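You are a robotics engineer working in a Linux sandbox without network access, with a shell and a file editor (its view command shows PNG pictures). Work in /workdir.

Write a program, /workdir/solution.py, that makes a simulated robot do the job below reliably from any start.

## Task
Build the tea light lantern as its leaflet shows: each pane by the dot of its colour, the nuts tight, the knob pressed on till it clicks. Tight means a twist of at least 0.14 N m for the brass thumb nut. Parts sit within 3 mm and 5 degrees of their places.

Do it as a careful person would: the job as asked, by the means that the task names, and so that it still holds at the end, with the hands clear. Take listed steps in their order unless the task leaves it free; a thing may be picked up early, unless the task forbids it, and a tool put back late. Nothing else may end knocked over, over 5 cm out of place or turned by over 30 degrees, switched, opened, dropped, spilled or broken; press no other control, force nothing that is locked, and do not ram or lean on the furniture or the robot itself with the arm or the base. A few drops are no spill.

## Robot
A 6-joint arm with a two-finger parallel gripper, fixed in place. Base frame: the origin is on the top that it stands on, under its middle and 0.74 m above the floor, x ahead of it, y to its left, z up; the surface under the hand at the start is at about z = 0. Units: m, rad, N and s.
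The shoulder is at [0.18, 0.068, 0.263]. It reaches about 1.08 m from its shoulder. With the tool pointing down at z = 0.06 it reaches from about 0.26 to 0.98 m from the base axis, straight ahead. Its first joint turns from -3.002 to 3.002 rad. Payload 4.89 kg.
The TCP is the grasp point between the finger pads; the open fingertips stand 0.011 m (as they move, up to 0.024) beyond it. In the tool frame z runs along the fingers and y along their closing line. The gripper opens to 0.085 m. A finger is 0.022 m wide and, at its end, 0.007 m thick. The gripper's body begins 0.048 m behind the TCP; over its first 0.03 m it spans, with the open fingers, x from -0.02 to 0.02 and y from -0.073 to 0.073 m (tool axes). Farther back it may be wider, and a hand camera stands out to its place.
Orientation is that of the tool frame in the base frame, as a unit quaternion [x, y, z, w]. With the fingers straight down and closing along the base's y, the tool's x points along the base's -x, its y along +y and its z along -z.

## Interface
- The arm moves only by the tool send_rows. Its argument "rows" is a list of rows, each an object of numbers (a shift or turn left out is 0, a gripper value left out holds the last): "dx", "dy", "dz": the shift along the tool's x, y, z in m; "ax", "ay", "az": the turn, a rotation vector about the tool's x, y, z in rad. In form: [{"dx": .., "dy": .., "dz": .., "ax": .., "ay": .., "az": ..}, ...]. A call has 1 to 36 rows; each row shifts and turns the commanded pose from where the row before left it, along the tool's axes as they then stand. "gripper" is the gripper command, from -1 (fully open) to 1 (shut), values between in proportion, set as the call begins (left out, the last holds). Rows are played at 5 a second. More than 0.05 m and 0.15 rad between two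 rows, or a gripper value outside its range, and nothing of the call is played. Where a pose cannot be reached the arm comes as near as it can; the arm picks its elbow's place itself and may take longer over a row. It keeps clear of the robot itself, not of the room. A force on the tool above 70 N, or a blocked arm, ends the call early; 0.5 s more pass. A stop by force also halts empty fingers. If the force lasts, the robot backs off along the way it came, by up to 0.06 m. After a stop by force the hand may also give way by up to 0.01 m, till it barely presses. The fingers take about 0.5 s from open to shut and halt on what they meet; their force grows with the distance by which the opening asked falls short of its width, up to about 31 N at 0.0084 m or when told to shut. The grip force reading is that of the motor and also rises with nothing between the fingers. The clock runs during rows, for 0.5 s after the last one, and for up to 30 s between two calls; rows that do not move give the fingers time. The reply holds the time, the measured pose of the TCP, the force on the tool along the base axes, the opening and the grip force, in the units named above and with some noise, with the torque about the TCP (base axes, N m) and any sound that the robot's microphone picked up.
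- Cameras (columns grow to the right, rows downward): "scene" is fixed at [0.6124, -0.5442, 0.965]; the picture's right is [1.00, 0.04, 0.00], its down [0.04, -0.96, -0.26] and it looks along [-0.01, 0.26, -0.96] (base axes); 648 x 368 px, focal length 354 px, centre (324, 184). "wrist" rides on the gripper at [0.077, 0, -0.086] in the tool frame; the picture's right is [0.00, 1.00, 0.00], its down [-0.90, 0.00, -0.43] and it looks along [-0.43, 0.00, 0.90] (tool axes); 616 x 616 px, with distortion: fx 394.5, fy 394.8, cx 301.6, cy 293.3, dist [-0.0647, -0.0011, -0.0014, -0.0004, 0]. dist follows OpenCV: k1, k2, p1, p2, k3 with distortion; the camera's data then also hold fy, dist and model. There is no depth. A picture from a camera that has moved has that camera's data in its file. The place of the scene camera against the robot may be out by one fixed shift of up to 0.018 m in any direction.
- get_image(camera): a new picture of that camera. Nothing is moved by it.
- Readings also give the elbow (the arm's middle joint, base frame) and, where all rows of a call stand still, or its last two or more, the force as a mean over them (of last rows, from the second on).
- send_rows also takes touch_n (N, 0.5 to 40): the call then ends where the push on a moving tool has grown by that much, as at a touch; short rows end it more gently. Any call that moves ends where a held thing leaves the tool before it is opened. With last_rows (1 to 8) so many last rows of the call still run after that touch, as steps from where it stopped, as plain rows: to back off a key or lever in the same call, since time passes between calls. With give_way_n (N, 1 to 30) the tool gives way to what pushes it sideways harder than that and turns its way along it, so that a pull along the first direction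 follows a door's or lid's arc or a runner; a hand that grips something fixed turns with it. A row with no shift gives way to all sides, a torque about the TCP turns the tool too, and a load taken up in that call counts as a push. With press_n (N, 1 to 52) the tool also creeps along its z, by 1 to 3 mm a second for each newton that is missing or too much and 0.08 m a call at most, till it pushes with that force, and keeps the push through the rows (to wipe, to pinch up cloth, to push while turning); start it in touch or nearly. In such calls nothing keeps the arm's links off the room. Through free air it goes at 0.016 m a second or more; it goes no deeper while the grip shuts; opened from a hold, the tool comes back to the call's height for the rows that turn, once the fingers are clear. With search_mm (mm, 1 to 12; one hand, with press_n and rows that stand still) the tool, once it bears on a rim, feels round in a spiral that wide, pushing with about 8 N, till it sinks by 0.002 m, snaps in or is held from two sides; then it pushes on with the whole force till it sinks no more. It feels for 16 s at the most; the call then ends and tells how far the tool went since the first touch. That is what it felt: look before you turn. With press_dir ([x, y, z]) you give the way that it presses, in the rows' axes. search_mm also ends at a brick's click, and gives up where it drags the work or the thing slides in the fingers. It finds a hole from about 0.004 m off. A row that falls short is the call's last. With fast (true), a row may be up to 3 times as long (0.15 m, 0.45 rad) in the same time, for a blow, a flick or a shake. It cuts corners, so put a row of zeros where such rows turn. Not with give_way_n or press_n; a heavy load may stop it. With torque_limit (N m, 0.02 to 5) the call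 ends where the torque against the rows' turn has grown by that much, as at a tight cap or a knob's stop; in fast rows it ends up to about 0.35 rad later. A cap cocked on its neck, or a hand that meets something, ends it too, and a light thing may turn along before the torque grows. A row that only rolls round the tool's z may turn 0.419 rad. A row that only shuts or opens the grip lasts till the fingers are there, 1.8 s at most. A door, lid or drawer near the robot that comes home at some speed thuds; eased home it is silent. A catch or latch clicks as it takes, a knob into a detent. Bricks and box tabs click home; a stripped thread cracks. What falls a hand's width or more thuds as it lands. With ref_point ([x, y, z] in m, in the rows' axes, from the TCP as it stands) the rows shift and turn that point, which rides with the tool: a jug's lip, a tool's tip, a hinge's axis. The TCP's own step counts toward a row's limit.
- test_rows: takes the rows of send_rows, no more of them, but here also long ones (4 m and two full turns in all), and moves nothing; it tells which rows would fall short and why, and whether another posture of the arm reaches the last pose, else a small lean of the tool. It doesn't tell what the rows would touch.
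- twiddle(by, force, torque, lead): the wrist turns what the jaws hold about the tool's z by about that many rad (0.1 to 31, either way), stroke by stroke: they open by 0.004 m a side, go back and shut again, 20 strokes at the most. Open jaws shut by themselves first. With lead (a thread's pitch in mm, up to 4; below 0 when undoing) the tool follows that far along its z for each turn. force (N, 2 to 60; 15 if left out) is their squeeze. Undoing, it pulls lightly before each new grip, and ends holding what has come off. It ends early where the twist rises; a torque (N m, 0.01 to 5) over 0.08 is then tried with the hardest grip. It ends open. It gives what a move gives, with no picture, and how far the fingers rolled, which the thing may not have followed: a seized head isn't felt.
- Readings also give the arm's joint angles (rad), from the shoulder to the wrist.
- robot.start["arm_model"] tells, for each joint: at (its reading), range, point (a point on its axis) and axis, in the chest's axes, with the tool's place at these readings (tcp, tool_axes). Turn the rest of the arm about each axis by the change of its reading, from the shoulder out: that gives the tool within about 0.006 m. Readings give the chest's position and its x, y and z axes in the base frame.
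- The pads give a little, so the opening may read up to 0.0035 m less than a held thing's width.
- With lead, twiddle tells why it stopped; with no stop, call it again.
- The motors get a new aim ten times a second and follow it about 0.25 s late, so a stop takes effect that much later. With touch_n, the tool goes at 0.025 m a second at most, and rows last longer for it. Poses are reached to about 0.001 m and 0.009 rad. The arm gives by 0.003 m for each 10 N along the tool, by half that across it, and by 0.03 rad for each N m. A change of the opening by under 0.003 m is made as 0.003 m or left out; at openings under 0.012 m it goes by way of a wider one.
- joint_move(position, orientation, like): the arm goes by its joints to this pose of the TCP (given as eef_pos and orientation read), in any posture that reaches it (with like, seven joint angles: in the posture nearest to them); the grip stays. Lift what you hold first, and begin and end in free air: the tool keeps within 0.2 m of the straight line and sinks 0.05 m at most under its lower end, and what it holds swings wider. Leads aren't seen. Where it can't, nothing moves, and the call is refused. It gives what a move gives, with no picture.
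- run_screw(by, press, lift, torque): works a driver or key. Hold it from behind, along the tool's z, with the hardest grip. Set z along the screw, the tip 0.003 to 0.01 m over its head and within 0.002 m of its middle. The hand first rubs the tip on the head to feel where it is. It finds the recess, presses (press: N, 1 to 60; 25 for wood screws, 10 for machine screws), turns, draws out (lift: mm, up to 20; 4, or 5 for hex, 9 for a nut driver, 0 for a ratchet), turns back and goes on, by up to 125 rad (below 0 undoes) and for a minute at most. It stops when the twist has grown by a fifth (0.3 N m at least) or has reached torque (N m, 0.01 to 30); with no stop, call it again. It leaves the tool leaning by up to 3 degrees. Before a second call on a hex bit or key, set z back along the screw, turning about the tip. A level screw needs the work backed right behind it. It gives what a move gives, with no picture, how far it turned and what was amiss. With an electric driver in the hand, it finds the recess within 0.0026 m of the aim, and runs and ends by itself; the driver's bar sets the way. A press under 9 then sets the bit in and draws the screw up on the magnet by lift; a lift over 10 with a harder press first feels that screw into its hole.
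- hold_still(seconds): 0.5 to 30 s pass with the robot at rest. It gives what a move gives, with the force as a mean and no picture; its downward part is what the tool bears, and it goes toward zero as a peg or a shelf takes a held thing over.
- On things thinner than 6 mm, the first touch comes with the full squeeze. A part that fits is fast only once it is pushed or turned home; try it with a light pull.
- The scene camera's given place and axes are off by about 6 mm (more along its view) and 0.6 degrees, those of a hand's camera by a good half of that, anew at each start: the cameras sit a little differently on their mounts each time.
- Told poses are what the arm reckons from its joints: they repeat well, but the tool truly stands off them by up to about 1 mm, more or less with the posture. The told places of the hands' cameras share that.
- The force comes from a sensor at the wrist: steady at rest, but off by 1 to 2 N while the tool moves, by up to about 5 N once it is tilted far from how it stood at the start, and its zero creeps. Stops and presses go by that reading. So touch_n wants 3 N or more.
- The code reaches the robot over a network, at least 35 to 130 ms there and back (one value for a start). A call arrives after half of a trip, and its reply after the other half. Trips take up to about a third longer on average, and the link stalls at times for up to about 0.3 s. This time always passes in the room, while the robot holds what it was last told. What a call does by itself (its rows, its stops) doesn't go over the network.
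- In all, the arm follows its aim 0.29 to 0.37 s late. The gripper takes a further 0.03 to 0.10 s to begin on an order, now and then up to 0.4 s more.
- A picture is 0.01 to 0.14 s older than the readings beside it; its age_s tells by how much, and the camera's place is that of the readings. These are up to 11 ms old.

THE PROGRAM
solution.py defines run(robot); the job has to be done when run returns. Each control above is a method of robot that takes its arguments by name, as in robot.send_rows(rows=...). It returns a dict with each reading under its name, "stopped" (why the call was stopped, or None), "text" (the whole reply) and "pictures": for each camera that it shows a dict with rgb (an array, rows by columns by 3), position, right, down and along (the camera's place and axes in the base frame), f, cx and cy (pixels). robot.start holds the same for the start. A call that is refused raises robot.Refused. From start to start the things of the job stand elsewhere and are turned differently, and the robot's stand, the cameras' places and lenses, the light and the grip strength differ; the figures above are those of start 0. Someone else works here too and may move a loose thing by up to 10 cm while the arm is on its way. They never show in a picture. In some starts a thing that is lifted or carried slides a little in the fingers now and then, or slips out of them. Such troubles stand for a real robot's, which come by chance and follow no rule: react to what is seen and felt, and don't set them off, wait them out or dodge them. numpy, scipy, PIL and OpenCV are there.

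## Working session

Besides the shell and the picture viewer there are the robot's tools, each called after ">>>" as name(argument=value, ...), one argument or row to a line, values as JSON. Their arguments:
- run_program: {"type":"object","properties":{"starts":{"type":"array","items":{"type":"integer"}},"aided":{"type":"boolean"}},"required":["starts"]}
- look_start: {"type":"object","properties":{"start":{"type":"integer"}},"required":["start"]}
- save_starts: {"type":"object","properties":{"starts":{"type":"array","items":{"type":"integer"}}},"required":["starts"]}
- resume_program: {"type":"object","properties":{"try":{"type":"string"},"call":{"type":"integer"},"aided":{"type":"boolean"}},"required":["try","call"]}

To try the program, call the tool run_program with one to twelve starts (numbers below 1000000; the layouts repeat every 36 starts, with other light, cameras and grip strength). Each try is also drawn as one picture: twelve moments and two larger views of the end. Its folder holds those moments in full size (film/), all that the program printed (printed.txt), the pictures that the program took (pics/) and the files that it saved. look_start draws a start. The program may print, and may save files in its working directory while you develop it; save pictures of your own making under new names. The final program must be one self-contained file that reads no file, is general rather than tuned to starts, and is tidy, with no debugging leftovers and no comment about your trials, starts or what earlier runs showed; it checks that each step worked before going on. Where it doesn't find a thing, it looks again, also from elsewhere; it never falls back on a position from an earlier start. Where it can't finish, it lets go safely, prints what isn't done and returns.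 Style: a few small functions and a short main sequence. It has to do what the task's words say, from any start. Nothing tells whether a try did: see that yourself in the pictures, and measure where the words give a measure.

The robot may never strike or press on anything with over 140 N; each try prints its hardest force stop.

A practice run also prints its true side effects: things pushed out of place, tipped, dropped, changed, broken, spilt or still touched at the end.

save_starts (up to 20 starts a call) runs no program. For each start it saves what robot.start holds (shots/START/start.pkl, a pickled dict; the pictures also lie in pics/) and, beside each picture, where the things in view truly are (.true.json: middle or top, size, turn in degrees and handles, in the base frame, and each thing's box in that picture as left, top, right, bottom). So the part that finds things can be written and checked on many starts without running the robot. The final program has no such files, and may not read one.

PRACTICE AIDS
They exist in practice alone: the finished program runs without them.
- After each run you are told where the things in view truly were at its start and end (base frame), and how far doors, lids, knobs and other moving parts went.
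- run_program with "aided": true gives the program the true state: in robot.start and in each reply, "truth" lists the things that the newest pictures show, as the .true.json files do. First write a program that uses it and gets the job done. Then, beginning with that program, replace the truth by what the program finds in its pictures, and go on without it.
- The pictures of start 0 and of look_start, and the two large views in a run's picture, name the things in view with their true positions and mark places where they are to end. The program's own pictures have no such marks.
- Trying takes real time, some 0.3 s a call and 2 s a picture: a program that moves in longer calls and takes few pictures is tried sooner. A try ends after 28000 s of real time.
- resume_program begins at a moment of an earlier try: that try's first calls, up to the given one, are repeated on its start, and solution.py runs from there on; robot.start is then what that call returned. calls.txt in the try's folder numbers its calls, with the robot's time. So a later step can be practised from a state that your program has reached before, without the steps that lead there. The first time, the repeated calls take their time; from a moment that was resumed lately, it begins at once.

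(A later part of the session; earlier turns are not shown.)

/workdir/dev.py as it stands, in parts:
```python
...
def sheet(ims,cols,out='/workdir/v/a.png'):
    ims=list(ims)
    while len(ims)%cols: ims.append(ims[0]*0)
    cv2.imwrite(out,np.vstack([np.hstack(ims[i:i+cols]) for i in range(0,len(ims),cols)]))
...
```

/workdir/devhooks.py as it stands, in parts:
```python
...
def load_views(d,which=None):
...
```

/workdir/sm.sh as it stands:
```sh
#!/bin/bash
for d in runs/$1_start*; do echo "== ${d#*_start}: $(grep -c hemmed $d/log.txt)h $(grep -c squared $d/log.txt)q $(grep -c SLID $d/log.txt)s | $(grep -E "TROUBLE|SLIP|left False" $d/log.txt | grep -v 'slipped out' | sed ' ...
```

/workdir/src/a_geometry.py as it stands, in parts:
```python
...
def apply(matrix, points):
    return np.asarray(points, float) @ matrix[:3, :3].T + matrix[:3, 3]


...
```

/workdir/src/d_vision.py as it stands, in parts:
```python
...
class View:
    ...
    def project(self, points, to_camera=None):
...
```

```bash
cd /workdir && ./sm.sh 034 14; echo; sed -n '/CHECKPOINT 7/,$p' runs/034_start72/log.txt | cut -c1-170 | head -90
```

```text
== 72: 1h 6q 3s |  316 SLIP post at [179.1 8.80 45.1]; 449 SLIP post at [46.3 -31.5 140.6]; 753 red pane would not go into its place; 801 red pane would not go into its place; 851 red pane would not go into its place; 901 red pane would not go into its place; 950 red pane would not go into its place; 994 red pane would not go into its place;1041 red pane would not go into its place;
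== 73: 1h 0q 0s | 
== 74: 0h 0q 0s | 1025 SLIP nut at [-105.3 114.1 151.3];1385 lantern had been moved;
== 75: 3h 0q 0s |  134 nut has gone;1305 SLIP nut at [82.1 133.6 150.2];
== 76: 1h 0q 0s | 
== 77: 1h 0q 1s | 
== 78: 2h 4q 1s |  73 SLIP nut at [-0.32 -0.23 25.2]; 765 yellow pane met something over the lantern; 769 SLIP yellow pane at [-306.2 327.3 83.8];1282 SLIP nut at [14.8 5.01 150.6];
== 79: 1h 4q 0s |  628 green pane met something over the lantern;
== 80: 1h 0q 1s | 
== 81: 1h 2q 1s | 
== 82: 0h 2q 2s |  106 holder has gone; 430 red pane met something over the lantern; 559 green pane met something over the lantern; 615 blue pane has gone;1378 SLIP nut at [-85.0 32.2 151.1];1607 SLIP cowl at [-207.9 10.2 150.4];
== 83: 0h 4q 0s | 1281 left False [-0.45 -1.42 0.00];1281 nut did not stay in its place;1748 TROUBLE no nut was found;

 702 CHECKPOINT 7 real 834.08 cpu 136.97 MB 275
 702 grasp red pane 0 [804.9 -457.1 71.0] posture [-0.71 -0.11 47.0] lean 1.34 way 3 opening 21 hold x 0.00
 710   see red pane [-0.49 4.03 0.08] [4.17 0.00 -0.06] 0.56 0.90
 720   closed 3 0.00 2.90 24.50
 720   hold moved [0.00 -0.08 0.00] [0.02 -0.00 0.15] 0.54
 722   seat [48.0 0.00 20.5] 90.00
 725   lantern [0.35 0.43 0.00] -0.04 0.61
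 728   miss [-0.18 -0.13 0.34] 1
 730   lantern [-0.06 0.14 0.00] 0.06 0.55
 732   miss [0.34 -0.24 1.54] 1
 734     stop [642.0 -272.3 159.7] gap 2.90 stopped in row 7: the force on the tool changed by as much as was asked; the commanded pose now lies on the ro 
 734   lower 91 False foot [47.8 0.18 95.3] [-2.00 0.10 0.50]
 736   miss [-0.12 0.50 -0.06] 1
 739     stop [641.2 -274.1 159.9] gap 2.90 stopped in row 9: the force on the tool changed by as much as was asked; the commanded pose now lies on the ro 
 739   lower 91 False foot [46.7 -0.60 95.5] [-1.90 0.70 0.20]
 740   miss [0.35 0.47 0.14] 0
 743     stop [642.6 -271.4 160.1] gap 2.90 stopped in row 8: the force on the tool changed by as much as was asked; the commanded pose now lies on the ro 
 743   lower 91 False foot [49.2 -0.18 95.7] [-1.90 0.20 -0.20]
 744   lantern [-0.29 0.22 0.00] -0.01 0.59
 746   miss [-0.26 0.19 0.34] 1
 748     stop [641.0 -272.2 159.6] gap 2.90 stopped in row 9: the force on the tool changed by as much as was asked; the commanded pose now lies on the ro 
 748   lower 91 False foot [48.0 0.95 95.2] [-1.60 0.00 0.10]
 750   miss [0.47 -0.26 -0.16] 0
 752     stop [642.8 -273.2 159.5] gap 2.90 stopped in row 8: the force on the tool changed by as much as was asked; the commanded pose now lies on the ro 
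 752   lower 91 False foot [48.5 -1.04 95.1] [-1.90 0.40 -0.20]
 753 TROUBLE the red pane would not go into its place
 753 touch down red pane 0 [437.3 -221.0 0.00] lean 0.26
 759   lower 30.00 True foot [-55.4 183.3 30.0] [-1.60 0.00 -0.80]
 760   miss [-0.03 0.08 1.19] 0
 763   lower 6.00 True foot [-55.4 183.2 6.26] [-2.10 0.00 -0.60]
 765     stop [437.6 -220.9 65.1] gap 2.90 stopped in row 8: the force on the tool changed by as much as was asked; the commanded pose now lies on the ro 
 765   lower -12.00 False foot [-55.3 183.1 0.66] [-2.00 0.10 -0.20]
 768   squared up [0.22 -0.00 65.2] 0.03 1
 770   seat [48.0 0.00 20.5] -90.00
 772   lantern [0.05 -0.28 0.00] -0.07 0.53
 774   miss [0.29 0.10 -0.88] 0
 776   lantern [0.21 0.30 0.00] 0.06 0.57
 778   miss [-0.11 0.19 -0.18] 1
 781     stop [641.8 -274.0 159.6] gap 2.90 stopped in row 10: the force on the tool changed by as much as was asked; the commanded pose now lies on the r 
 781   lower 91 False foot [47.4 -1.09 94.6] [-1.80 0.70 0.40]
 783   miss [0.55 -0.15 0.02] 0
 785     stop [641.8 -271.6 159.5] gap 2.90 stopped in row 9: the force on the tool changed by as much as was asked; the commanded pose now lies on the ro 
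 785   lower 91 False foot [48.2 0.64 94.5] [-2.20 0.00 0.60]
 788   miss [-0.07 -0.00 0.42] 1
 790     stop [641.3 -273.9 159.8] gap 2.90 stopped in row 9: the force on the tool changed by as much as was asked; the commanded pose now lies on the ro 
 790   lower 91 False foot [47.0 -0.83 94.8] [-1.90 0.40 0.20]
 791   lantern [-0.14 -0.15 0.00] -0.03 0.58
 793   miss [0.06 -0.33 0.52] 1
 795     stop [642.5 -273.3 159.9] gap 2.90 stopped in row 9: the force on the tool changed by as much as was asked; the commanded pose now lies on the ro 
 795   lower 91 False foot [48.0 -1.41 94.9] [-1.70 0.30 -0.30]
 798   miss [0.39 -0.28 0.42] 1
 800     stop [640.9 -272.0 159.4] gap 2.90 stopped in row 9: the force on the tool changed by as much as was asked; the commanded pose now lies on the ro 
 800   lower 91 False foot [47.9 1.51 94.4] [-1.70 0.20 0.00]
 801 TROUBLE the red pane would not go into its place
 801 touch down red pane 0 [437.4 -220.9 0.00] lean 0.28
 808   lower 30.00 True foot [-55.7 182.6 30.8] [-1.80 0.10 -0.80]
 810   miss [0.21 0.53 0.47] 2
 813   lower 6.00 True foot [-56.1 183.3 5.18] [-1.80 0.50 -1.00]
 815     stop [437.7 -221.1 65.1] gap 2.90 stopped in row 8: the force on the tool changed by as much as was asked; the commanded pose now lies on the ro 
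 815   lower -12.00 False foot [-55.6 182.9 0.08] [-1.80 0.30 -0.30]
 818   squared up [-1.14 0.00 64.9] 0.03 1
 820   seat [48.0 0.00 20.5] -90.00
 822   lantern [0.05 -0.07 0.00] -0.00 0.60
 825   miss [-0.44 -0.43 -0.12] 1
 827   lantern [0.19 0.12 0.00] -0.05 0.59
 829   miss [-0.37 -0.23 -0.42] 1
 832     stop [641.5 -271.6 159.5] gap 2.90 stopped in row 9: the force on the tool changed by as much as was asked; the commanded pose now lies on the ro 
 832   lower 91 False foot [48.6 0.08 94.7] [-1.70 0.50 0.00]
 834   miss [0.01 0.41 0.28] 1
 836     stop [641.7 -271.8 159.4] gap 2.90 stopped in row 9: the force on the tool changed by as much as was asked; the commanded pose now lies on the ro 
 836   lower 91 False foot [48.6 -0.20 94.6] [-1.80 0.30 0.20]
 838   miss [0.07 0.16 0.47] 0
 841     stop [640.5 -272.5 159.8] gap 2.90 stopped in row 9: the force on the tool changed by as much as was asked; the commanded pose now lies on the ro 
 841   lower 91 False foot [46.8 -0.13 95.0] [-1.90 0.10 0.10]
 842   lantern [-0.16 -0.03 0.00] -0.02 0.60
 843   miss [-0.28 -0.21 -0.02] 0
 845     stop [641.9 -272.8 159.5] gap 2.90 stopped in row 10: the force on the tool changed by as much as was asked; the commanded pose now lies on the r 
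 845   lower 91 False foot [48.2 -0.99 94.7] [-2.00 0.50 0.20]
 848   miss [-0.31 0.35 0.48] 1
 850     stop [640.1 -271.5 159.5] gap 2.90 stopped in row 9: the force on the tool changed by as much as was asked; the commanded pose now lies on the ro 
 850   lower 91 False foot [47.9 1.21 94.7] [-2.00 0.20 -0.10]
 851 TROUBLE the red pane would not go into its place
 851 touch down red pane 0 [437.4 -220.9 0.00] lean 0.13
 858   lower 30.00 True foot [-55.6 184.8 29.7] [-1.80 0.40 -0.40]
 860   miss [-0.42 -0.24 -0.57] 1
 862   lower 6.00 True foot [-55.9 183.6 6.02] [-1.80 0.30 -0.90]
 865     stop [437.0 -220.5 65.1] gap 2.90 stopped in row 10: the force on the tool changed by as much as was asked; the commanded pose now lies on the r 
 865   lower -12.00 False foot [-55.9 183.2 0.32] [-2.00 0.50 0.10]
 868   squared up [-1.12 0.00 65.1] 0.03 1
 870   seat [48.0 0.00 20.5] -90.00
```

```bash
cd /workdir && sed -n '/CHECKPOINT 8/,/CHECKPOINT 10/p' runs/034_start79/log.txt | cut -c1-200 | head -70; grep -E "accept|candidates" runs/034_start79/log.txt | cut -c1-260 | head -50
```

```text
 450 CHECKPOINT 8 real 511.08 cpu 27.78 MB 277
 450 grasp yellow pane 0 [979.1 -415.8 69.2] posture [-0.52 0.19 9.73] lean 30.15 way 3 opening 21 hold x 9.91
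 457   see yellow pane [-0.16 -1.94 0.09] [0.04 0.00 -0.03] 0.69 0.29
 466   closed 3 0.00 2.70 31.30
 466   hold moved [0.00 -0.36 -0.00] [-0.17 -0.00 0.14] 0.40
 468 touch down yellow pane 0 [458.6 -245.1 0.00] lean 29.71
 477   lower 30.00 True foot [-98.6 214.7 29.3] [1.50 0.70 -1.40]
 478   miss [0.04 -0.08 0.46] 0
 480   lower 6.00 True foot [-99.0 214.4 7.23] [1.30 0.80 -1.30]
 483     stop [434.8 -253.0 63.2] gap 2.70 stopped in row 10: the force on the tool changed by as much as was asked; the commanded pose now lies on the r 
 483   lower -12.00 False foot [-98.9 214.2 0.03] [1.10 1.00 -0.40]
 489   squared up [-1.62 0.00 65.5] 0.03 1
 491   seat [-0.00 -48.0 20.5] -0.00
 494   lantern [-0.09 -0.50 0.00] 0.09 0.59
 496   miss [-0.15 0.28 -0.38] 0
 498   lantern [-0.00 -0.11 0.00] -0.05 0.59
 499   miss [0.18 0.16 0.72] 0
 502   lower 91 True foot [-0.13 -48.5 91.9] [-0.30 0.60 0.20]
 506   lower 26.50 True foot [0.13 -48.2 27.3] [-0.20 0.40 0.20]
 508     stop [695.4 -396.4 91.6] gap 2.70 stopped in row 6: the force on the tool changed by as much as was asked; the commanded pose now lies on the ro 
 508   lower 14.50 False foot [0.18 -48.3 25.9] [-0.30 0.80 1.50]
 510     stop [695.4 -396.6 91.6] gap 2.70 stopped in row 7: the force on the tool changed by as much as was asked; the commanded pose now lies on the ro 
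 510   lower 14.50 False foot [0.06 -48.4 25.9] [-0.60 1.40 1.50]
 521     stop [694.4 -393.1 116.6] gap 0.00 stopped in row 9: the force on the tool changed by as much as was asked; the commanded pose now lies on the ro 
 521   top -0.10
 524   left True [1.46 -0.28 0.00] 0.66 False
 524 CHECKPOINT 9 real 596.07 cpu 30.15 MB 277
 546 candidates green pane t0 [ 700. -390.   25.] 0.54; green pane t0 [ 699. -389.   27.] 0.45; green pane t0 [ 688. -390.   39.] 0.45; green pane t0 [ 696. -390.   30.] 0.39; green pane t0 [ 702. -39
 574 candidates green pane t0 [ 695. -394.   30.] 0.54; green pane t0 [ 694. -395.   38.] 0.43;
 574   aslant green pane 0 [700.3 -395.2 23.8] 8.34 0.57
 574 accept green pane 0 [693.5 -394.9 38.5] 36.96 0.43
 574 grasp green pane 0 [693.3 -394.6 103.5] posture [-0.74 -1.38 174.3] lean 0.39 way 3 opening 21 hold x -0.00
 608   see green pane [-1.49 0.41 0.03] [3.45 0.00 -0.06] 0.38 0.86
 618   closed 3 0.00 3.20 31.90
 618   hold moved [0.00 -0.73 0.00] [-0.27 -0.00 0.11] 0.18
 620   seat [48.0 0.00 20.5] -90.00
 624   lantern [0.47 0.62 0.00] 0.02 0.51
 627   miss [-0.06 0.01 -0.04] 1
 628     stop [706.0 -327.5 180.6] gap 2.70 stopped in row 5: the force on the tool changed by as much as was asked; the commanded pose now lies on the ro 
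 628 TROUBLE the green pane met something over the lantern
 628 touch down green pane 0 [521.5 -467.0 0.00] lean 0.03
 635   lower 30.00 True foot [-182.8 -0.65 30.1] [0.40 0.10 0.50]
 638   miss [-0.29 0.46 -0.24] 2
 640     stop [522.8 -467.8 82.6] gap 2.70 stopped in row 8: the force on the tool changed by as much as was asked; the commanded pose now lies on the ro 
 640   lower 6.00 False foot [-183.0 -0.65 17.2] [0.20 -0.30 0.90]
 645   squared up [-4.35 -0.00 64.6] 0.03 1
 647   seat [48.0 0.00 20.5] -90.00
 650   lantern [-0.30 0.34 0.00] 0.08 0.52
 653   miss [-0.44 -0.44 -0.98] 1
 655   lantern [0.21 -0.21 0.00] 0.09 0.54
 657   miss [-0.40 -0.12 -0.78] 1
 659   lower 91 True foot [48.4 -0.01 90.7] [0.10 -0.30 0.60]
 664   lower 26.50 True foot [48.8 -0.07 26.4] [-0.10 0.30 0.70]
 666     stop [702.8 -323.3 86.1] gap 2.70 stopped in row 10: the force on the tool changed by as much as was asked; the commanded pose now lies on the r 
 666   lower 14.50 False foot [48.6 0.09 21.3] [0.60 0.10 1.00]
 677     stop [708.5 -325.1 116.9] gap 0.00 stopped in row 9: the force on the tool changed by as much as was asked; the commanded pose now lies on the ro 
 677   top 0.20
 680   left True [-1.34 -0.65 0.00] 0.65 True
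 680 CHECKPOINT 10 real 825.37 cpu 89.62 MB 320
  40 candidates frame t0 [578. -91.  12.] 0.67;
  40 accept frame 0 [577.9 -90.9 12.0] 44.83 0.67
  40 candidates cowl t0 [ 762. -237.    0.] 0.65;
  40 accept cowl 0 [761.5 -237.2 0.00] 0.00 0.65
  40 candidates post t0 [ 402. -173.    0.] 0.63; post t0 [ 535. -185.    0.] 0.61; post t0 [ 551. -267.    0.] 0.61; post t0 [489. -12.   0.] 0.53;
  40 accept post 0 [401.8 -173.4 0.00] -138.64 0.63
  40 accept post 0 [534.8 -184.5 0.00] -147.32 0.61
  40 accept post 0 [550.9 -267.0 0.00] 172.94 0.61
  40 accept post 0 [488.7 -12.2 0.00] -31.72 0.53
  40 candidates red pane t0 [ 977. -472.    6.] 0.55;
  40 accept red pane 0 [977.5 -471.7 6.00] 136.02 0.55
  40 candidates yellow pane t0 [ 995. -435.    6.] 0.51; yellow pane t0 [ 921. -521.    6.] 0.46; yellow pane t0 [ 484. -412.    6.] 0.34;
  40 accept yellow pane 0 [995.2 -435.4 6.01] 136.41 0.51
  40 candidates
  40 candidates blue pane t0 [ 940. -494.    6.] 0.56;
  40 accept blue pane 0 [940.5 -493.8 6.00] 136.17 0.56
  40 candidates holder t0 [ 472. -425.    0.] 0.73;
  40 accept holder 0 [471.9 -425.0 0.00] 0.00 0.73
  40 candidates coaster t0 [ 373. -380.    0.] 0.65;
  40 accept coaster 0 [373.0 -379.6 0.00] 0.00 0.65
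  40 candidates tea light t0 [ 677. -151.    0.] 0.63;
  40 accept tea light 0 [676.6 -151.3 0.00] 0.00 0.63
  40 candidates nut t0 [ 774. -443.    0.] 0.66; nut t0 [ 820. -324.    0.] 0.65; nut t0 [ 770. -512.    0.] 0.65; nut t0 [ 797. -389.    0.] 0.64; nut t0 [1106. -210.    0.] 0.32;
  40 accept nut 0 [774.2 -442.9 0.00] 0.00 0.66
  40 accept nut 0 [819.6 -324.0 0.00] 0.00 0.65
  40 accept nut 0 [769.6 -511.8 0.00] 0.00 0.65
  40 accept nut 0 [797.2 -389.3 0.00] 0.00 0.64
  40 candidates knob t0 [ 831. -268.    0.] 0.50;
  40 accept knob 0 [830.5 -267.5 0.00] 0.00 0.50
  40 candidates
 546 candidates green pane t0 [ 700. -390.   25.] 0.54; green pane t0 [ 699. -389.   27.] 0.45; green pane t0 [ 688. -390.   39.] 0.45; green pane t0 [ 696. -390.   30.] 0.39; green pane t0 [ 702. -397.   20.] 0.33;
 574 candidates green pane t0 [ 695. -394.   30.] 0.54; green pane t0 [ 694. -395.   38.] 0.43;
 574 accept green pane 0 [693.5 -394.9 38.5] 36.96 0.43
```

```bash
cd /workdir && sed -n '/CHECKPOINT 3/,/CHECKPOINT 7/p' runs/034_start72/log.txt | grep -vE "  miss|    stop|  lower" | cut -c1-220 | head -80
```

```text
 210 CHECKPOINT 3 real 241.00 cpu 21.60 MB 275
 210 grasp post 0 [427.2 -249.9 74.0] posture [-0.90 0.16 484.3] lean 0.00 way 3 opening 38 hold x 0.00
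 213   see post [-0.59 -0.05 0.00] [0.00 0.00 0.58] 0.49 0.96
 224   see post [-0.43 -0.09 0.00] [0.00 0.00 0.08] 0.60 0.97
 225   closed 20 15.00 20.20 18.60
 225   hold moved [-0.00 0.14 0.00] [0.06 0.00 0.04] 0.43
 227   seat [48.0 48.0 17.0] 0.00
 232   hold [-1.12 0.14 18.4] [0.08 -1.31 0.01] 0.74 gap 20.20
 232   SLID
 232   lantern [-0.14 0.08 0.00] -0.01 0.67
 235   hold [0.04 -0.08 -0.23] [0.06 0.02 0.01] 0.82 gap 20.20
 235   lantern [0.08 -0.15 0.00] -0.04 0.69
 257   hold [-0.20 0.12 -0.01] [-0.03 -0.16 0.03] 0.80 gap 20.20
 257   lantern [0.02 0.04 0.00] 0.03 0.66
 280   hold [3.24 -0.15 -0.89] [0.12 2.39 -0.00] 0.79 gap 20.20
 280   SLID
 280   lantern [0.05 -0.02 0.00] -0.01 0.69
 302   hold [0.22 -0.90 2.71] [0.62 0.13 -0.05] 0.73 gap 20.20
 302   SLID
 302   lantern [0.62 0.59 0.00] -0.14 0.69
 316 SLIP post at [179.1 8.80 45.1] 15.00 13.70 0.20
 316 TROUBLE the post slipped out of the fingers
 316 opped in row 25: the held thing left the tool; the commanded pose is now the measured one
 325   see knob [-0.05 -0.30 0.00] [0.00 0.00 0.00] 0.50 1.00
 325 candidates post t0 [ 608. -239.   26.] 0.41; post t0 [ 607. -239.   28.] 0.41; post t90 [ 365. -189.   20.] 0.39; post t0 [ 607. -239.   30.] 0.37; post t0 [ 375. -192.    0.] 0.34; post t0 [ 386. -191.   20.] 0.33;
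 341 candidates post t0 [ 370. -190.    0.] 0.30;
 341   aslant post 0 [374.6 -186.5 -2.12] 6.54 0.32
 367 candidates post t0 [ 346. -236.    6.] 0.25;
 367   aslant post 0 [339.6 -242.9 -0.16] 2.78 0.47
 392   see post [0.55 0.42 0.00] [0.00 0.00 -0.40] 0.48 0.96
 392 grasp post 0 [607.1 -239.4 90.9] posture [-0.64 -1.44 325.0] lean 0.00 way 3 opening 38 hold x 0.00
 396   see post [-0.77 -0.20 0.00] [0.00 0.00 -0.56] 0.58 0.99
 404   see post [-0.70 0.27 0.00] [0.00 0.00 89.8] 0.42 0.97
 405   closed 20 15.00 20.20 17.40
 405   hold moved [0.30 -0.99 0.00] [-0.00 0.22 0.31] 0.28
 407   seat [48.0 48.0 17.0] 0.00
 411   hold [0.01 0.06 -0.09] [-0.03 0.02 -0.01] 0.76 gap 20.20
 411   lantern [0.34 0.10 0.00] 0.10 0.54
 414   hold [-0.04 0.12 -0.12] [-0.10 -0.03 0.04] 0.67 gap 20.20
 414   lantern [-0.24 0.24 0.00] -0.09 0.54
 430   left True [-0.48 -0.46 0.00] 0.46 True
 430 CHECKPOINT 4 real 514.00 cpu 63.95 MB 275
 430 grasp post 0 [370.2 -191.8 74.0] posture [-0.93 -1.22 567.0] lean 0.00 way 3 opening 38 hold x 0.00
 434   see post [0.20 -1.21 0.00] [0.00 0.00 -0.08] 0.61 1.00
 443   see post [-0.17 0.16 0.00] [0.00 0.00 0.58] 0.54 1.00
 444   closed 20 15.00 20.20 18.20
 444   hold moved [-0.02 -0.72 0.00] [0.00 -0.12 -0.78] 0.43
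 446   seat [-48.0 48.0 17.0] 90.00
 449 SLIP post at [46.3 -31.5 140.6] 15.00 14.80 0.10
 449 TROUBLE the post slipped out of the fingers
 449 topped in row 9: the held thing left the tool; the commanded pose is now the measured one
 456   see cowl [-0.55 -0.13 0.00] [0.00 0.00 0.00] 0.67 0.97
 456   see post [2.66 -4.46 0.00] [0.00 0.00 -80.5] 0.15 0.55
 456   see post [-0.36 -0.18 0.00] [0.00 0.00 0.66] 0.62 0.98
 456 candidates post t90 [ 386. -161.    0.] 0.72; post t0 [ 604. -240.   20.] 0.56; post t90 [ 388. -164.   20.] 0.52; post t0 [ 374. -104.    0.] 0.52; post t0 [ 599. -240.   26.] 0.48; post t0 [ 597. -240.   28.] 0.47
 476 candidates post t90 [ 386. -161.    0.] 0.78; post t0 [ 374. -104.    0.] 0.64; post t90 [ 384. -162.    6.] 0.52; post t90 [ 385. -162.   12.] 0.46; post t90 [ 385. -163.   20.] 0.35; post t0 [ 373. -104.   12.] 0.
 476   aslant post 0 [374.0 -103.4 -0.84] 0.10 0.65
 476   aslant post 90 [386.2 -161.0 -0.37] 0.41 0.68
 476 accept post 90 [386.1 -161.0 0.00] 108.66 0.78
 476 accept post 0 [374.0 -103.5 0.00] -112.64 0.64
 476 grasp post 0 [341.6 -240.0 74.0] posture [-1.08 1.39 561.5] lean 0.00 way 3 opening 38 hold x -0.00
 512   see post [0.14 0.06 0.00] [0.00 0.00 0.39] 0.62 1.00
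 521   see post [-0.21 -0.32 0.00] [0.00 0.00 0.09] 0.50 0.99
 522   closed 20 15.00 20.20 17.80
 522   hold moved [-0.17 0.72 -0.00] [0.00 -0.08 -0.02] 0.39
 524   seat [-48.0 48.0 17.0] 90.00
 530   hold [-0.19 -0.07 0.65] [0.08 0.27 -0.00] 0.74 gap 20.20
 530   lantern [0.16 -0.47 0.00] -0.01 0.55
 533   hold [-0.21 -0.08 -0.08] [0.12 -0.21 0.05] 0.72 gap 20.20
 533   lantern [0.14 0.18 0.00] -0.14 0.58
 550   left True [0.50 1.40 0.00] 0.47 True
 550 CHECKPOINT 5 real 655.77 cpu 108.64 MB 275
 550 grasp post 0 [374.0 -103.5 74.0] posture [-0.74 1.23 602.9] lean 0.00 way 3 opening 38 hold x -0.00
 556   see post [-0.33 0.02 0.00] [0.00 0.00 0.82] 0.58 0.96
 564   see post [-0.20 -0.29 0.00] [0.00 0.00 -1.10] 0.54 0.99
 565   closed 20 15.00 20.20 17.80
 565   hold moved [0.07 0.72 0.00] [0.39 -0.00 1.15] 0.46
 566   seat [-48.0 -48.0 17.0] 180.00
 570   hold [-0.27 -0.00 -0.10] [0.01 -0.28 0.01] 0.89 gap 20.20
 570   lantern [0.14 -0.58 0.00] 0.10 0.58
```

```bash
cd /workdir && sed -n '/CHECKPOINT 15/,$p' runs/034_start83/log.txt | cut -c1-220 | head -40
```

```text
1584 CHECKPOINT 15 real 2202.58 cpu 121.55 MB 316
1607 candidates nut t90 [ 651. -374.   28.] 0.28;
1652 candidates nut t90 [ 796. -446.    0.] 0.33; nut t70 [ 797. -445.    0.] 0.31; nut t70 [ 696. -400.  105.] 0.28; nut t0 [ 687. -407.  105.] 0.27;
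1686 candidates nut t180 [ 740. -440.   12.] 0.28;
1711 candidates
1748 candidates nut t70 [ 703. -402.  105.] 0.30; nut t90 [ 700. -403.  105.] 0.28; nut t0 [ 689. -412.  105.] 0.27; nut t0 [ 691. -411.  105.] 0.25;
1748 TROUBLE no nut was found
```

```bash
cd /workdir && sed -n '/CHECKPOINT 13/,/CHECKPOINT 15/p' runs/034_start83/log.txt | cut -c1-200 | head -60; cat dev.py | head -60
```

```text
 998 CHECKPOINT 13 real 1361.54 cpu 73.01 MB 316
 998 grasp nut 0 [788.8 -523.4 29.0] posture [-0.77 1.06 24.8] lean 0.00 way 3 opening 40 hold x -0.00
1004   see nut [1.40 -0.24 0.00] [0.00 0.00 0.00] 0.50 1.00
1011   see nut [0.07 0.15 0.00] [0.00 0.00 0.00] 0.46 1.00
1013   closed 22 17.00 21.70 18.60
1013   hold moved [0.02 0.05 0.00] [0.00 0.01 -0.00] 0.36
1014   seat [-48.0 -48.0 111.0] 14.82
1018   hold [-0.16 -0.03 0.01] [0.00 -0.63 -0.00] 0.62 gap 21.70
1018   lantern [0.73 -0.18 0.00] 0.45 0.48
1022   hold [-0.15 -0.01 0.02] [-0.01 -0.61 0.00] 0.60 gap 21.70
1022   lantern [-0.30 0.54 0.00] -0.49 0.39
1023   miss [0.03 0.47 0.01] 0
1025     stop [698.9 -462.5 140.1] gap 21.70 stopped in row 5: the force on the tool changed by as much as was asked; the commanded pose now lies on the ro 
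1025   lower 112.00 False foot [-47.6 -48.3 111.2] [0.00 -1.20 -1.00]
1086   twiddle 18.33 108.48 None 
1147   twiddle 34.03 106.39 None 
1180   twiddle 38.01 105.10 the twist at the wrist rose to the torque asked for 
1184   left True [-0.48 0.46 0.00] 0.49 True
1184 CHECKPOINT 14 real 1672.48 cpu 74.76 MB 316
1184 grasp nut 0 [834.9 -483.9 28.9] posture [-0.73 -0.99 25.4] lean 6.00 way 3 opening 40 hold x 0.52
1190   see nut [0.99 -0.15 0.00] [0.00 0.00 0.00] 0.52 1.00
1197   see nut [0.20 -0.17 0.00] [0.00 0.00 0.00] 0.46 1.00
1199   closed 22 17.00 21.70 17.70
1199   hold moved [0.66 -0.36 -0.07] [-0.01 -0.00 0.00] 0.28
1201 touch down nut 0 [575.9 -540.7 0.00] lean 6.08
1208   lower 30.00 True foot [-189.8 -19.2 30.9] [0.00 -0.80 0.40]
1210   miss [0.36 0.38 -0.38] 1
1213   lower 6.00 True foot [-191.0 -18.1 6.18] [-0.20 -0.50 0.30]
1215     stop [574.4 -539.5 28.8] gap 21.70 stopped in row 10: the force on the tool changed by as much as was asked; the commanded pose now lies on the r 
1215   lower -12.00 False foot [-190.6 -17.6 0.38] [-0.10 -0.30 1.20]
1219 grasp nut 0 [575.5 -540.6 29.0] posture [-0.99 0.03 177.1] lean 0.00 way 3 opening 40 hold x 0.00
1222   see nut [0.72 -0.02 0.00] [0.00 0.00 -0.00] 0.47 1.00
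1232   see nut [-0.00 0.39 0.00] [0.00 0.00 -0.00] 0.41 1.00
1234   closed 22 17.00 22.00 18.80
1234   hold moved [0.13 -0.14 -0.00] [-0.07 0.00 0.00] 0.35
1236   seat [-48.0 48.0 111.0] -89.95
1239   hold [-0.19 0.04 -0.16] [-0.02 -0.76 -0.01] 0.55 gap 22.00
1239   lantern [-0.88 0.55 0.00] 0.15 0.50
1242   hold [0.34 0.03 -0.81] [0.00 -0.62 -0.01] 0.61 gap 22.00
1242   lantern [0.09 0.25 0.00] -0.07 0.44
1244   miss [-0.30 0.32 0.12] 0
1246     stop [630.2 -394.1 140.1] gap 22.00 stopped in row 5: the force on the tool changed by as much as was asked; the commanded pose now lies on the ro 
1246   lower 112.00 False foot [-48.2 48.0 111.5] [-1.30 0.00 -1.50]
1266   twiddle 2.62 111.68 the grip shut on nothing 
1268   twiddle 2.62 111.58 the jaws are shut, and hold nothing 
1271   twiddle 2.62 111.68 the jaws are shut, and hold nothing 
1273   twiddle 2.62 111.68 the jaws are shut, and hold nothing 
1275   twiddle 2.62 111.58 the jaws are shut, and hold nothing 
1278   twiddle 2.62 111.58 the jaws are shut, and hold nothing 
1281   left False [-0.45 -1.42 0.00] 0.09 False
1281 TROUBLE the nut did not stay in its place
1290 candidates nut t0 [ 748. -575.   20.] 0.49; nut t70 [ 746. -574.   20.] 0.49; nut t90 [ 747. -572.   20.] 0.41; nut t180 [ 747. -575.   20.] 0.38; nut t70 [ 707. -411.  105.] 0.34;
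1317 candidates
1329 candidates
1358 grasp nut 0 [753.7 -586.8 28.9] posture [-0.86 -0.33 38.0] lean 6.00 way 3 opening 40 hold x 0.52
1363   see nut [1.04 -0.05 0.00] [0.00 0.00 0.00] 0.48 1.00
1375   see nut [-0.03 0.18 0.00] [0.00 0.00 0.00] 0.42 1.00
1377   closed 22 17.00 21.70 18.10
1377   hold moved [-0.06 -0.04 0.01] [-0.05 0.03 -0.00] 0.27
1378 touch down nut 0 [575.6 -541.1 0.00] lean 5.96
"""offline helpers"""
import glob,json,pickle,time,os,sys
_src=''.join(open(f).read() for f in sorted(glob.glob('/workdir/src/*.py')))
exec(compile(_src+open('/workdir/devhooks.py').read(),'sol','exec'))
np.set_printoptions(precision=2,suppress=True,linewidth=200)
CAM=np.eye(4); CAM[:3,:3]=np.c_[(0,1,0),(-0.9026,0,-0.4305),(-0.4305,0,0.9026)]; CAM[:3,3]=(76,0.8,-86.9)
def pic(f):
    P=json.load(open(f[:-4]+'.json')); P['rgb']=cv2.imread(f)[:,:,::-1].copy(); return P
def mkview(P,gap=85,mount=np.eye(4),wood=WOOD):
    return View(P,camera_pose(P)@inv(CAM),CAM@mount,gap,wood)
def truth(k):
    out={}
    for c in ('scene','wrist'):
        for t in json.load(open(f'/workdir/shots/{k%36}/pics/000_{c}.true.json'))['things']:
            out[(t['name'],tuple(t['centre']))]=t
    res=[]
    for t in out.values():
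        n=t['name']; S=[s for s in [BASE,COASTER,HOLDER,TEA_LIGHT,POST,FRAME,NUT,COWL,KNOB]+PANES if s.name in n]
        if not S: continue
        res.append(Thing(S[0],flat(t['centre'][0]*1000,t['centre'][1]*1000,t['foot_top_z'][0]*1000,t['yaw']*DEG)))
    return res
def overlay(v,things,z=2,box=None,others=True,size=None):
    pts=[v.project(apply(t.pose,v.edges(t.shape,t.pose,[o for o in things if o is not t] if others else [])[0])) for t in things]
    p=np.vstack(pts) if pts else np.zeros((0,2))
    lo,hi=(np.array([0,0]),np.array([616,616]))
    if box is not None:
        q=v.project(apply(box.pose,box.shape.edges[:,:3])); c=(q.min(0)+q.max(0))/2; h=int(min(308,max(q.max(0)-q.min(0))/2+12))
        lo=np.clip(c-h,0,616-2*h).astype(int); hi=lo+2*h
    if size: z=size/(hi[0]-lo[0])
    im=v.rgb[:,:,::-1].copy()
    cs,_=cv2.findContours(v.open,cv2.RETR_LIST,cv2.CHAIN_APPROX_NONE); cv2.drawContours(im,cs,-1,(0,0,255),1)
    s=int(round((hi[0]-lo[0])*z)); im=cv2.resize(im[lo[1]:hi[1],lo[0]:hi[0]],(s,s),interpolation=cv2.INTER_CUBIC if z>1 else cv2.INTER_AREA)
    for q in (p-lo+.5)*z-.5: cv2.circle(im,tuple(np.round(q*16).astype(int).tolist()),14,(255,255,0),-1,cv2.LINE_AA,4)
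    return im
def sheet(ims,cols,out='/workdir/v/a.png'):
    ims=list(ims)
    while len(ims)%cols: ims.append(ims[0]*0)
    cv2.imwrite(out,np.vstack([np.hstack(ims[i:i+cols]) for i in range(0,len(ims),cols)]))
STARTS=[2,4,7,9,13,14,15,17,19,32,33]
def wrists(k): return [pic(f) for f in sorted(glob.glob(f'/workdir/runs/009_start{k}/pics/*wrist.png'))[-12:]]
```

```bash
cd /workdir && ls runs/034_start83 | head -20; grep -n "twiddle" runs/034_start83/calls.txt | sed -n 1,14p | cut -c1-260; grep -h -B1 "twiddle" runs/034_start*/log.txt runs/02[0-9]_start*/log.txt | grep -A1 "lower 112" | grep -v "^--" | paste - - | awk '{print $5,$6,$7,$8,$9,$10,$11,$12,$13,$14,$15,$16,$17,$18}' | head -70
```

```text
calls.txt
cp_00.pkl
cp_01.pkl
cp_02.pkl
cp_03.pkl
cp_04.pkl
cp_05.pkl
cp_06.pkl
cp_07.pkl
cp_08.pkl
cp_09.pkl
cp_10.pkl
cp_11.pkl
cp_12.pkl
cp_13.pkl
cp_14.pkl
cp_15.pkl
film
film.png
log.txt
603:603 902.9 s twiddle
604:604 972.3 s twiddle
605:605 994.0 s twiddle
632:632 1086.4 s twiddle
633:633 1147.2 s twiddle
634:634 1179.9 s twiddle
687:687 1266.3 s twiddle
688:688 1268.5 s twiddle
689:689 1270.8 s twiddle
690:690 1273.0 s twiddle
691:691 1275.2 s twiddle
692:692 1277.5 s twiddle
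785:785 1489.5 s twiddle
786:786 1559.0 s twiddle
foot [-48.6 48.2 111.1] [0.50 0.30 0.80] 1191 twiddle 18.33 107.37 None  
foot [47.7 -48.4 110.5] [2.80 -0.20 -0.90] 1907 twiddle 18.33 108.24 None  
foot [-48.8 -48.1 112.3] [-0.30 -2.50 -0.10] 1121 twiddle 18.15 108.52 None  
foot [48.2 -48.1 110.5] [-0.30 -1.20 -2.50] 1499 twiddle 18.15 108.14 None  
foot [-47.7 -47.6 112.5] [0.70 -0.50 -1.10] 1065 twiddle 18.68 110.58 None  
foot [-47.6 -48.3 111.2] [0.00 -1.20 -1.00] 1086 twiddle 18.33 108.48 None  
foot [-48.2 48.0 111.5] [-1.30 0.00 -1.50] 1266 twiddle 2.62 111.68 the grip shut
foot [-48.0 48.3 111.2] [-2.10 -0.60 0.10] 1166 twiddle 18.15 107.74 None  
foot [-48.6 -48.1 111.6] [-0.40 0.70 -1.00] 994 twiddle 18.33 108.15 None  
foot [48.0 47.9 111.1] [-0.80 0.00 0.00] 728 twiddle 0.99 111.01 None  
foot [-47.8 48.3 111.2] [-0.80 -0.90 0.70] 802 twiddle 0.99 111.10 None  
foot [48.0 -48.2 111.6] [0.10 -0.80 0.40] 840 twiddle 0.99 111.27 None  
foot [-48.2 -48.5 110.4] [-0.90 0.60 -2.20] 894 twiddle 0.99 110.71 None  
foot [48.1 -48.7 111.2] [-0.30 1.00 -0.50] 1021 twiddle 0.99 111.05 None  
foot [-47.8 48.7 111.2] [-0.10 0.60 -0.70] 697 twiddle 0.99 110.95 None  
foot [-47.9 -48.1 112.4] [-0.30 -2.20 0.40] 713 twiddle 0.99 112.31 None  
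foot [48.2 48.3 111.2] [0.50 1.50 0.30] 712 twiddle 0.99 111.02 None  
foot [-47.6 -48.4 111.6] [0.00 -0.60 -0.90] 750 twiddle 0.99 111.80 None  
foot [-47.8 48.8 111.7] [0.50 1.50 0.30] 833 twiddle 0.99 111.60 None  
foot [-47.9 49.4 112.3] [-0.20 0.70 0.50] 862 twiddle 0.99 112.10 None  
foot [-47.8 -48.6 111.8] [1.20 -0.90 -1.10] 830 twiddle 0.99 111.57 None  
foot [47.8 49.1 111.4] [-0.60 -1.20 0.00] 1013 twiddle 0.99 111.61 None  
foot [-47.8 -47.9 111.7] [-0.50 -0.50 0.50] 1098 twiddle 0.99 111.53 None  
```

```bash
cd /workdir && cat > e35.py <<'E'
from dev import *
d='runs/034_start83'
ps=sorted(glob.glob(d+'/view*.pkl')); ks=[i+1 for i,p in enumerate(ps) if 1230<pickle.load(open(p,'rb'))['t']<1292]
vs=load_views(d,ks); print([(v.number,round(v.meta['t'])) for v in vs])
ims=[]
for v in vs:
    c=v.project(apply(v.meta['lantern'],[(-48,48,112)]))[0] if v.meta['t']>1238 else np.array([300,380])
    lo=np.clip(c-90,0,616-180).astype(int); ims.append(cv2.resize(v.rgb[lo[1]:lo[1]+180,lo[0]:lo[0]+180,::-1],(450,450),interpolation=cv2.INTER_CUBIC))
sheet(ims,3)
E
python e35.py; for d in runs/034_start*; do grep -E "twiddle|lower 112" $d/log.txt | awk '/lower/{printf "\n%s %s %s %s | ", $7,$8,$9,$10 $11 $12} /twiddle/{printf "%s@%s ", $3,$4}'; done | cut -c1-120
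```

```text
[(117, 1232), (118, 1234), (119, 1239), (120, 1242), (121, 1281), (122, 1286), (123, 1290)]

47.8 111.9] [0.30 -0.30-0.10] | 17.98@107.39 33.69@105.29 37.63@104.39 
-48.6 111.5] [0.50 -0.30-1.10] | 18.15@107.00 33.86@104.40 37.98@103.33 
47.8 111.8] [0.10 -0.50-0.80] | 18.15@106.74 33.86@104.74 37.80@103.84 
-48.4 111.6] [-0.20 -0.10-0.90] | 17.98@107.19 33.69@104.69 37.63@104.41 
48.2 112.5] [0.20 -0.20-0.20] | 18.68@108.29 34.38@105.49 37.93@104.29 
-48.3 111.6] [0.40 -0.600.30] | 18.15@106.03 33.86@103.62 37.86@102.72 
48.7 112.4] [-0.10 0.100.70] | 18.15@106.51 36.83@102.62 37.89@102.21 
-48.0 112.2] [0.80 -0.501.20] | 18.68@106.52 37.53@102.61 37.86@103.01 
48.1 112.3] [0.30 0.30-0.50] | 18.15@108.03 33.86@104.63 37.84@103.63 
-48.4 112.7] [0.30 0.90-0.50] | 18.33@107.28 34.03@104.08 38.01@103.38 
48.2 111.1] [0.50 0.300.80] | 18.33@107.37 37.18@104.35 37.86@103.97 
-48.4 112.0] [0.70 -0.20-0.40] | 18.15@107.70 37.00@104.01 37.68@103.71 
48.8 112.8] [-0.60 -0.700.00] | 18.15@110.25 37.00@106.15 37.68@105.26 
-47.9 112.3] [-0.60 -0.70-0.30] | 18.33@106.50 34.03@104.20 37.59@103.70 
47.9 111.4] [-0.50 -0.40-0.30] | 18.33@107.06 37.18@102.96 37.68@102.46 
-47.8 112.8] [-0.40 -0.50-0.20] | 18.15@107.42 37.00@103.82 38.97@103.22 
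47.8 112.0] [-0.40 0.600.40] | 18.33@107.94 34.03@105.33 37.52@103.94 
-48.0 112.4] [-0.60 0.200.30] | 18.15@107.71 33.86@105.31 37.79@104.44 
48.1 112.3] [-1.00 -0.10-0.80] | 18.33@106.83 34.03@103.33 37.96@102.63 
-48.4 112.2] [-0.60 0.10-0.20] | 18.15@106.30 33.86@104.20 38.00@103.70 
47.8 112.4] [1.20 0.40-0.20] | 18.15@107.95 33.86@104.36 37.54@103.86 
-48.4 111.3] [1.40 -0.70-0.60] | 18.33@108.36 34.03@105.76 37.98@104.56 
48.2 112.5] [-1.40 -0.50-0.50] | 18.33@107.20 34.03@104.60 37.54@103.10 
-48.4 110.5] [2.80 -0.20-0.90] | 18.33@108.24 34.03@105.54 37.54@104.64 
48.0 112.3] [0.10 0.100.70] | 17.98@108.38 36.83@105.48 37.49@104.98 
-48.3 112.8] [0.20 0.30-0.20] | 18.15@107.06 33.86@104.46 37.82@103.46 
48.0 112.0] [-0.10 -0.300.50] | 18.15@108.69 37.00@104.39 37.66@104.29 
-48.1 112.2] [0.90 0.201.80] | 18.15@109.02 33.86@106.52 37.91@105.62 
48.4 112.0] [0.40 0.000.00] | 18.15@106.83 37.00@104.73 37.51@104.23 
-48.0 112.3] [1.10 0.30-0.10] | 18.33@108.27 34.03@105.28 37.58@104.52 
48.3 112.2] [0.20 -0.20-0.10] | 18.33@106.54 37.18@102.04 37.68@102.64 
-48.5 112.5] [-0.20 -0.10-0.30] | 18.15@107.03 33.86@104.63 37.84@103.85 
47.8 112.0] [0.10 0.000.10] | 18.15@107.37 36.83@104.37 37.91@103.87 
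-48.1 112.3] [-0.30 -2.50-0.10] | 18.15@108.52 37.00@105.71 37.68@105.21 
47.8 112.0] [0.50 -1.20-0.10] | 17.98@108.58 36.83@105.98 40.00@103.99 
-48.1 110.5] [-0.30 -1.20-2.50] | 18.15@108.14 37.00@104.94 37.70@104.04 
47.8 113.1] [-0.10 0.60-0.70] | 18.50@105.76 34.21@102.86 37.75@101.76 
-47.6 112.5] [0.70 -0.50-1.10] | 18.68@110.58 37.53@106.38 40.70@104.97 
47.9 112.6] [0.50 0.40-0.90] | 18.68@107.03 34.38@104.23 37.93@103.12 
-47.6 113.0] [0.40 0.30-1.20] | 18.50@106.77 37.35@103.48 37.86@103.36 
48.0 113.1] [0.10 -0.300.00] | 18.15@108.74 37.00@104.94 37.68@104.74 
-48.3 111.2] [0.00 -1.20-1.00] | 18.33@108.48 34.03@106.39 38.01@105.10 
48.0 111.5] [-1.30 0.00-1.50] | 2.62@111.68 2.62@111.58 2.62@111.68 2.62@111.68 2.62@111.58 2.62@111.58 
48.2 111.3] [-1.40 -1.50-1.00] | 18.33@108.39 37.18@104.79 37.86@104.69 
```

View /workdir/v/a.png

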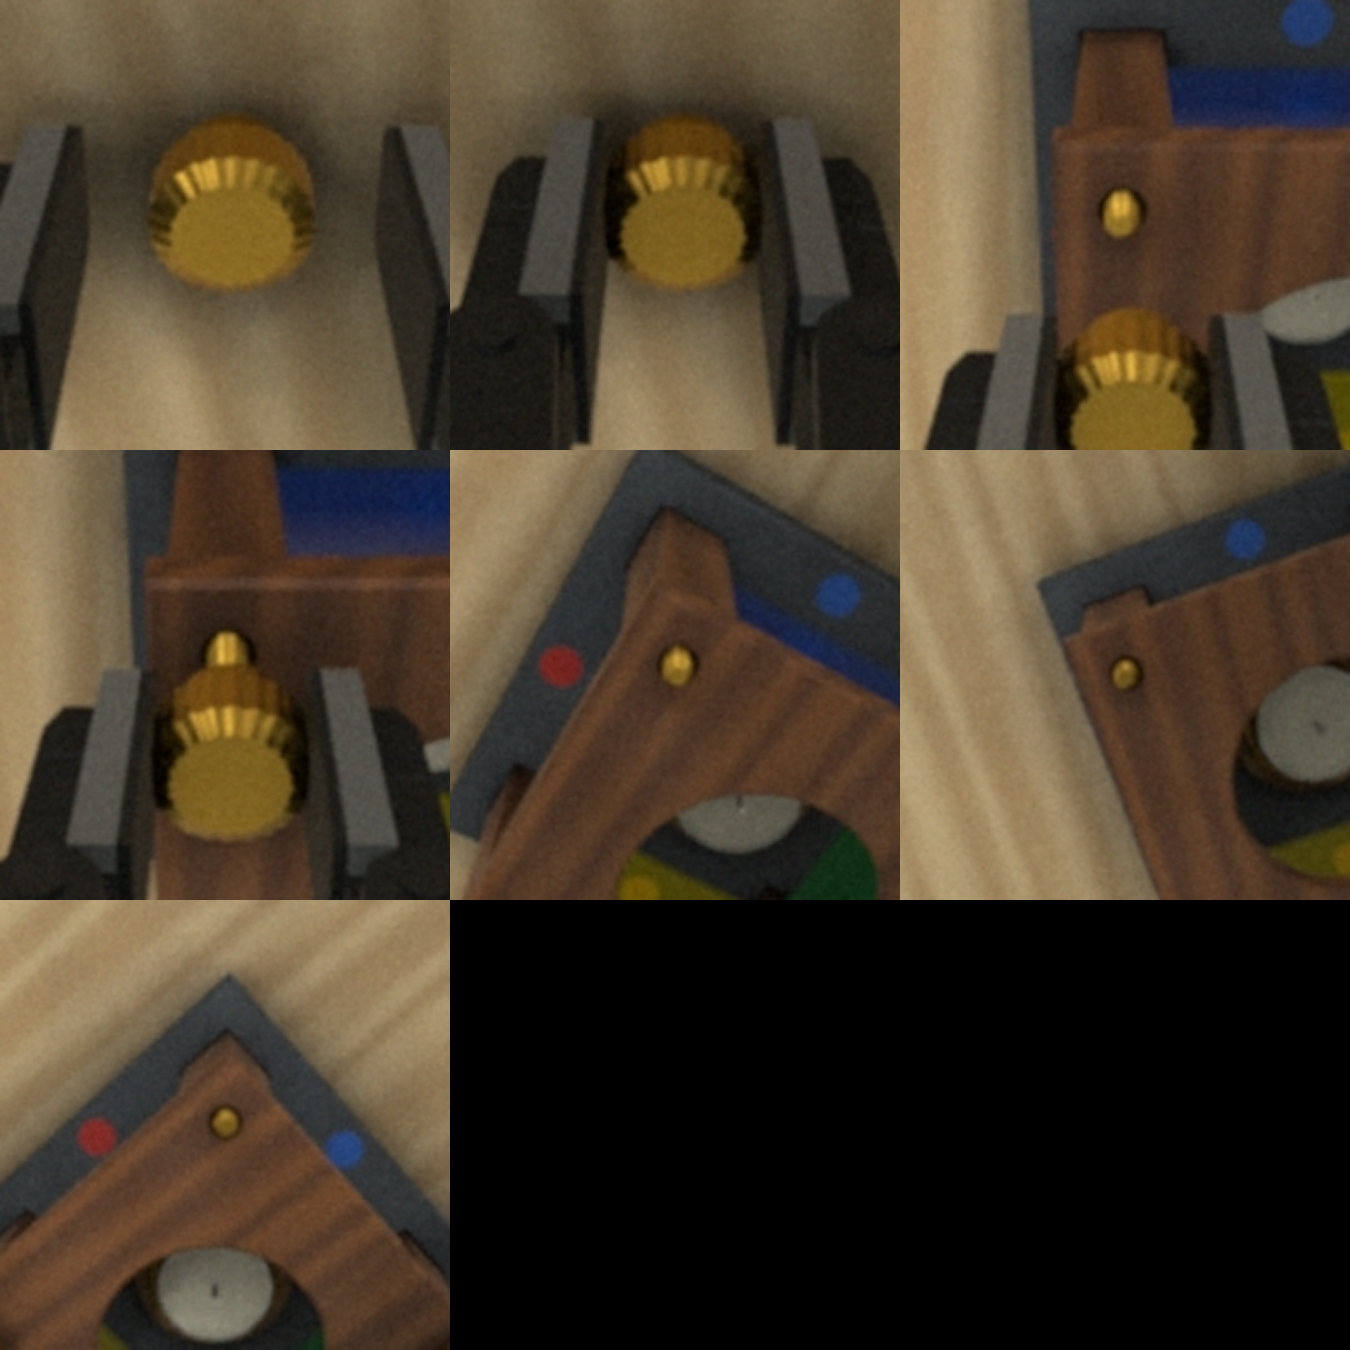

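```bash
cd /workdir && cat > e36.py <<'E'
from dev import *
d='runs/034_start79'
ps=sorted(glob.glob(d+'/view*.pkl')); ts=[pickle.load(open(p,'rb'))['t'] for p in ps]
ks=[i+1 for i,t in enumerate(ts) if 20<t<41 or 450<t<470]
vs=load_views(d,ks); print([(v.number,round(v.meta['t'])) for v in vs])
ims=[]
for v in vs:
    c=v.project(np.array([(955.,-480,40)]))[0]
    if not (0<c[0]<616 and 0<c[1]<616): continue
    h=110 if v.meta['t']<50 else 300
    lo=np.clip(c-h,0,616-2*h).astype(int); im=cv2.resize(v.rgb[lo[1]:lo[1]+2*h,lo[0]:lo[0]+2*h,::-1],(400,400),interpolation=cv2.INTER_CUBIC)
    cv2.putText(im,str(v.number),(3,14),0,.5,(0,255,0),1); ims.append(im)
sheet(ims,3)
E
python e36.py; grep -h "accept.*pane" runs/034_start*/log.txt | awk '$1<70{printf "%s %s  ", $3,$NF} $3=="blue"{print ""}'; echo; grep -h "see.*pane" runs/034_start*/log.txt | awk '{printf "%s %s/%s  ", substr($3,1,1),$(NF-1),$NF} $3=="blue"{print ""}'
```

```text
[(6, 22), (7, 28), (8, 30), (9, 33), (10, 35), (11, 38), (12, 40), (64, 450), (65, 456), (66, 457), (67, 466)]
red 0.52  yellow 0.53  green 0.45  blue 0.50  
red 0.54  yellow 0.50  green 0.52  blue 0.51  
red 0.51  yellow 0.52  green 0.61  blue 0.52  
red 0.56  yellow 0.52  green 0.58  blue 0.54  
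red 0.56  yellow 0.50  green 0.53  blue 0.63  
red 0.54  yellow 0.53  green 0.55  blue 0.54  
red 0.60  yellow 0.48  green 0.59  blue 0.57  
red 0.55  yellow 0.51  blue 0.56  
red 0.60  yellow 0.48  green 0.55  blue 0.55  
red 0.57  green 0.59  blue 0.47  
red 0.54  yellow 0.47  green 0.55  blue 0.50  

red 0.51  yellow 0.44  blue 0.45  

r 0.56/0.90  r 0.62/0.82  y 0.60/1.00  g 0.66/0.47  b 0.66/0.80  
r 0.55/0.93  y 0.60/1.00  g 0.64/0.55  b 0.67/0.93  
y 0.51/0.98  b 0.69/0.91  
r 0.60/0.83  y 0.56/1.00  g 0.61/0.58  b 0.67/0.86  
r 0.61/0.85  y 0.56/1.00  g 0.65/0.55  b 0.65/0.94  
r 0.53/0.83  y 0.56/1.00  g 0.59/0.58  b 0.60/0.94  
r 0.64/0.76  y 0.64/0.97  y 0.67/1.00  g 0.71/0.74  b 0.70/0.90  
r 0.65/0.73  y 0.69/0.29  g 0.38/0.86  b 0.73/1.00  
r 0.57/0.73  y 0.58/1.00  g 0.64/0.54  b 0.65/0.94  
r 0.54/0.78  y 0.50/1.00  g 0.50/0.73  b 0.62/0.75  
r 0.42/0.93  y 0.50/0.99  g 0.64/0.68  b 0.20/0.00  
b 0.69/0.68  
r 0.54/0.74  y 0.54/0.93  g 0.62/0.69  b 0.65/0.99  
```

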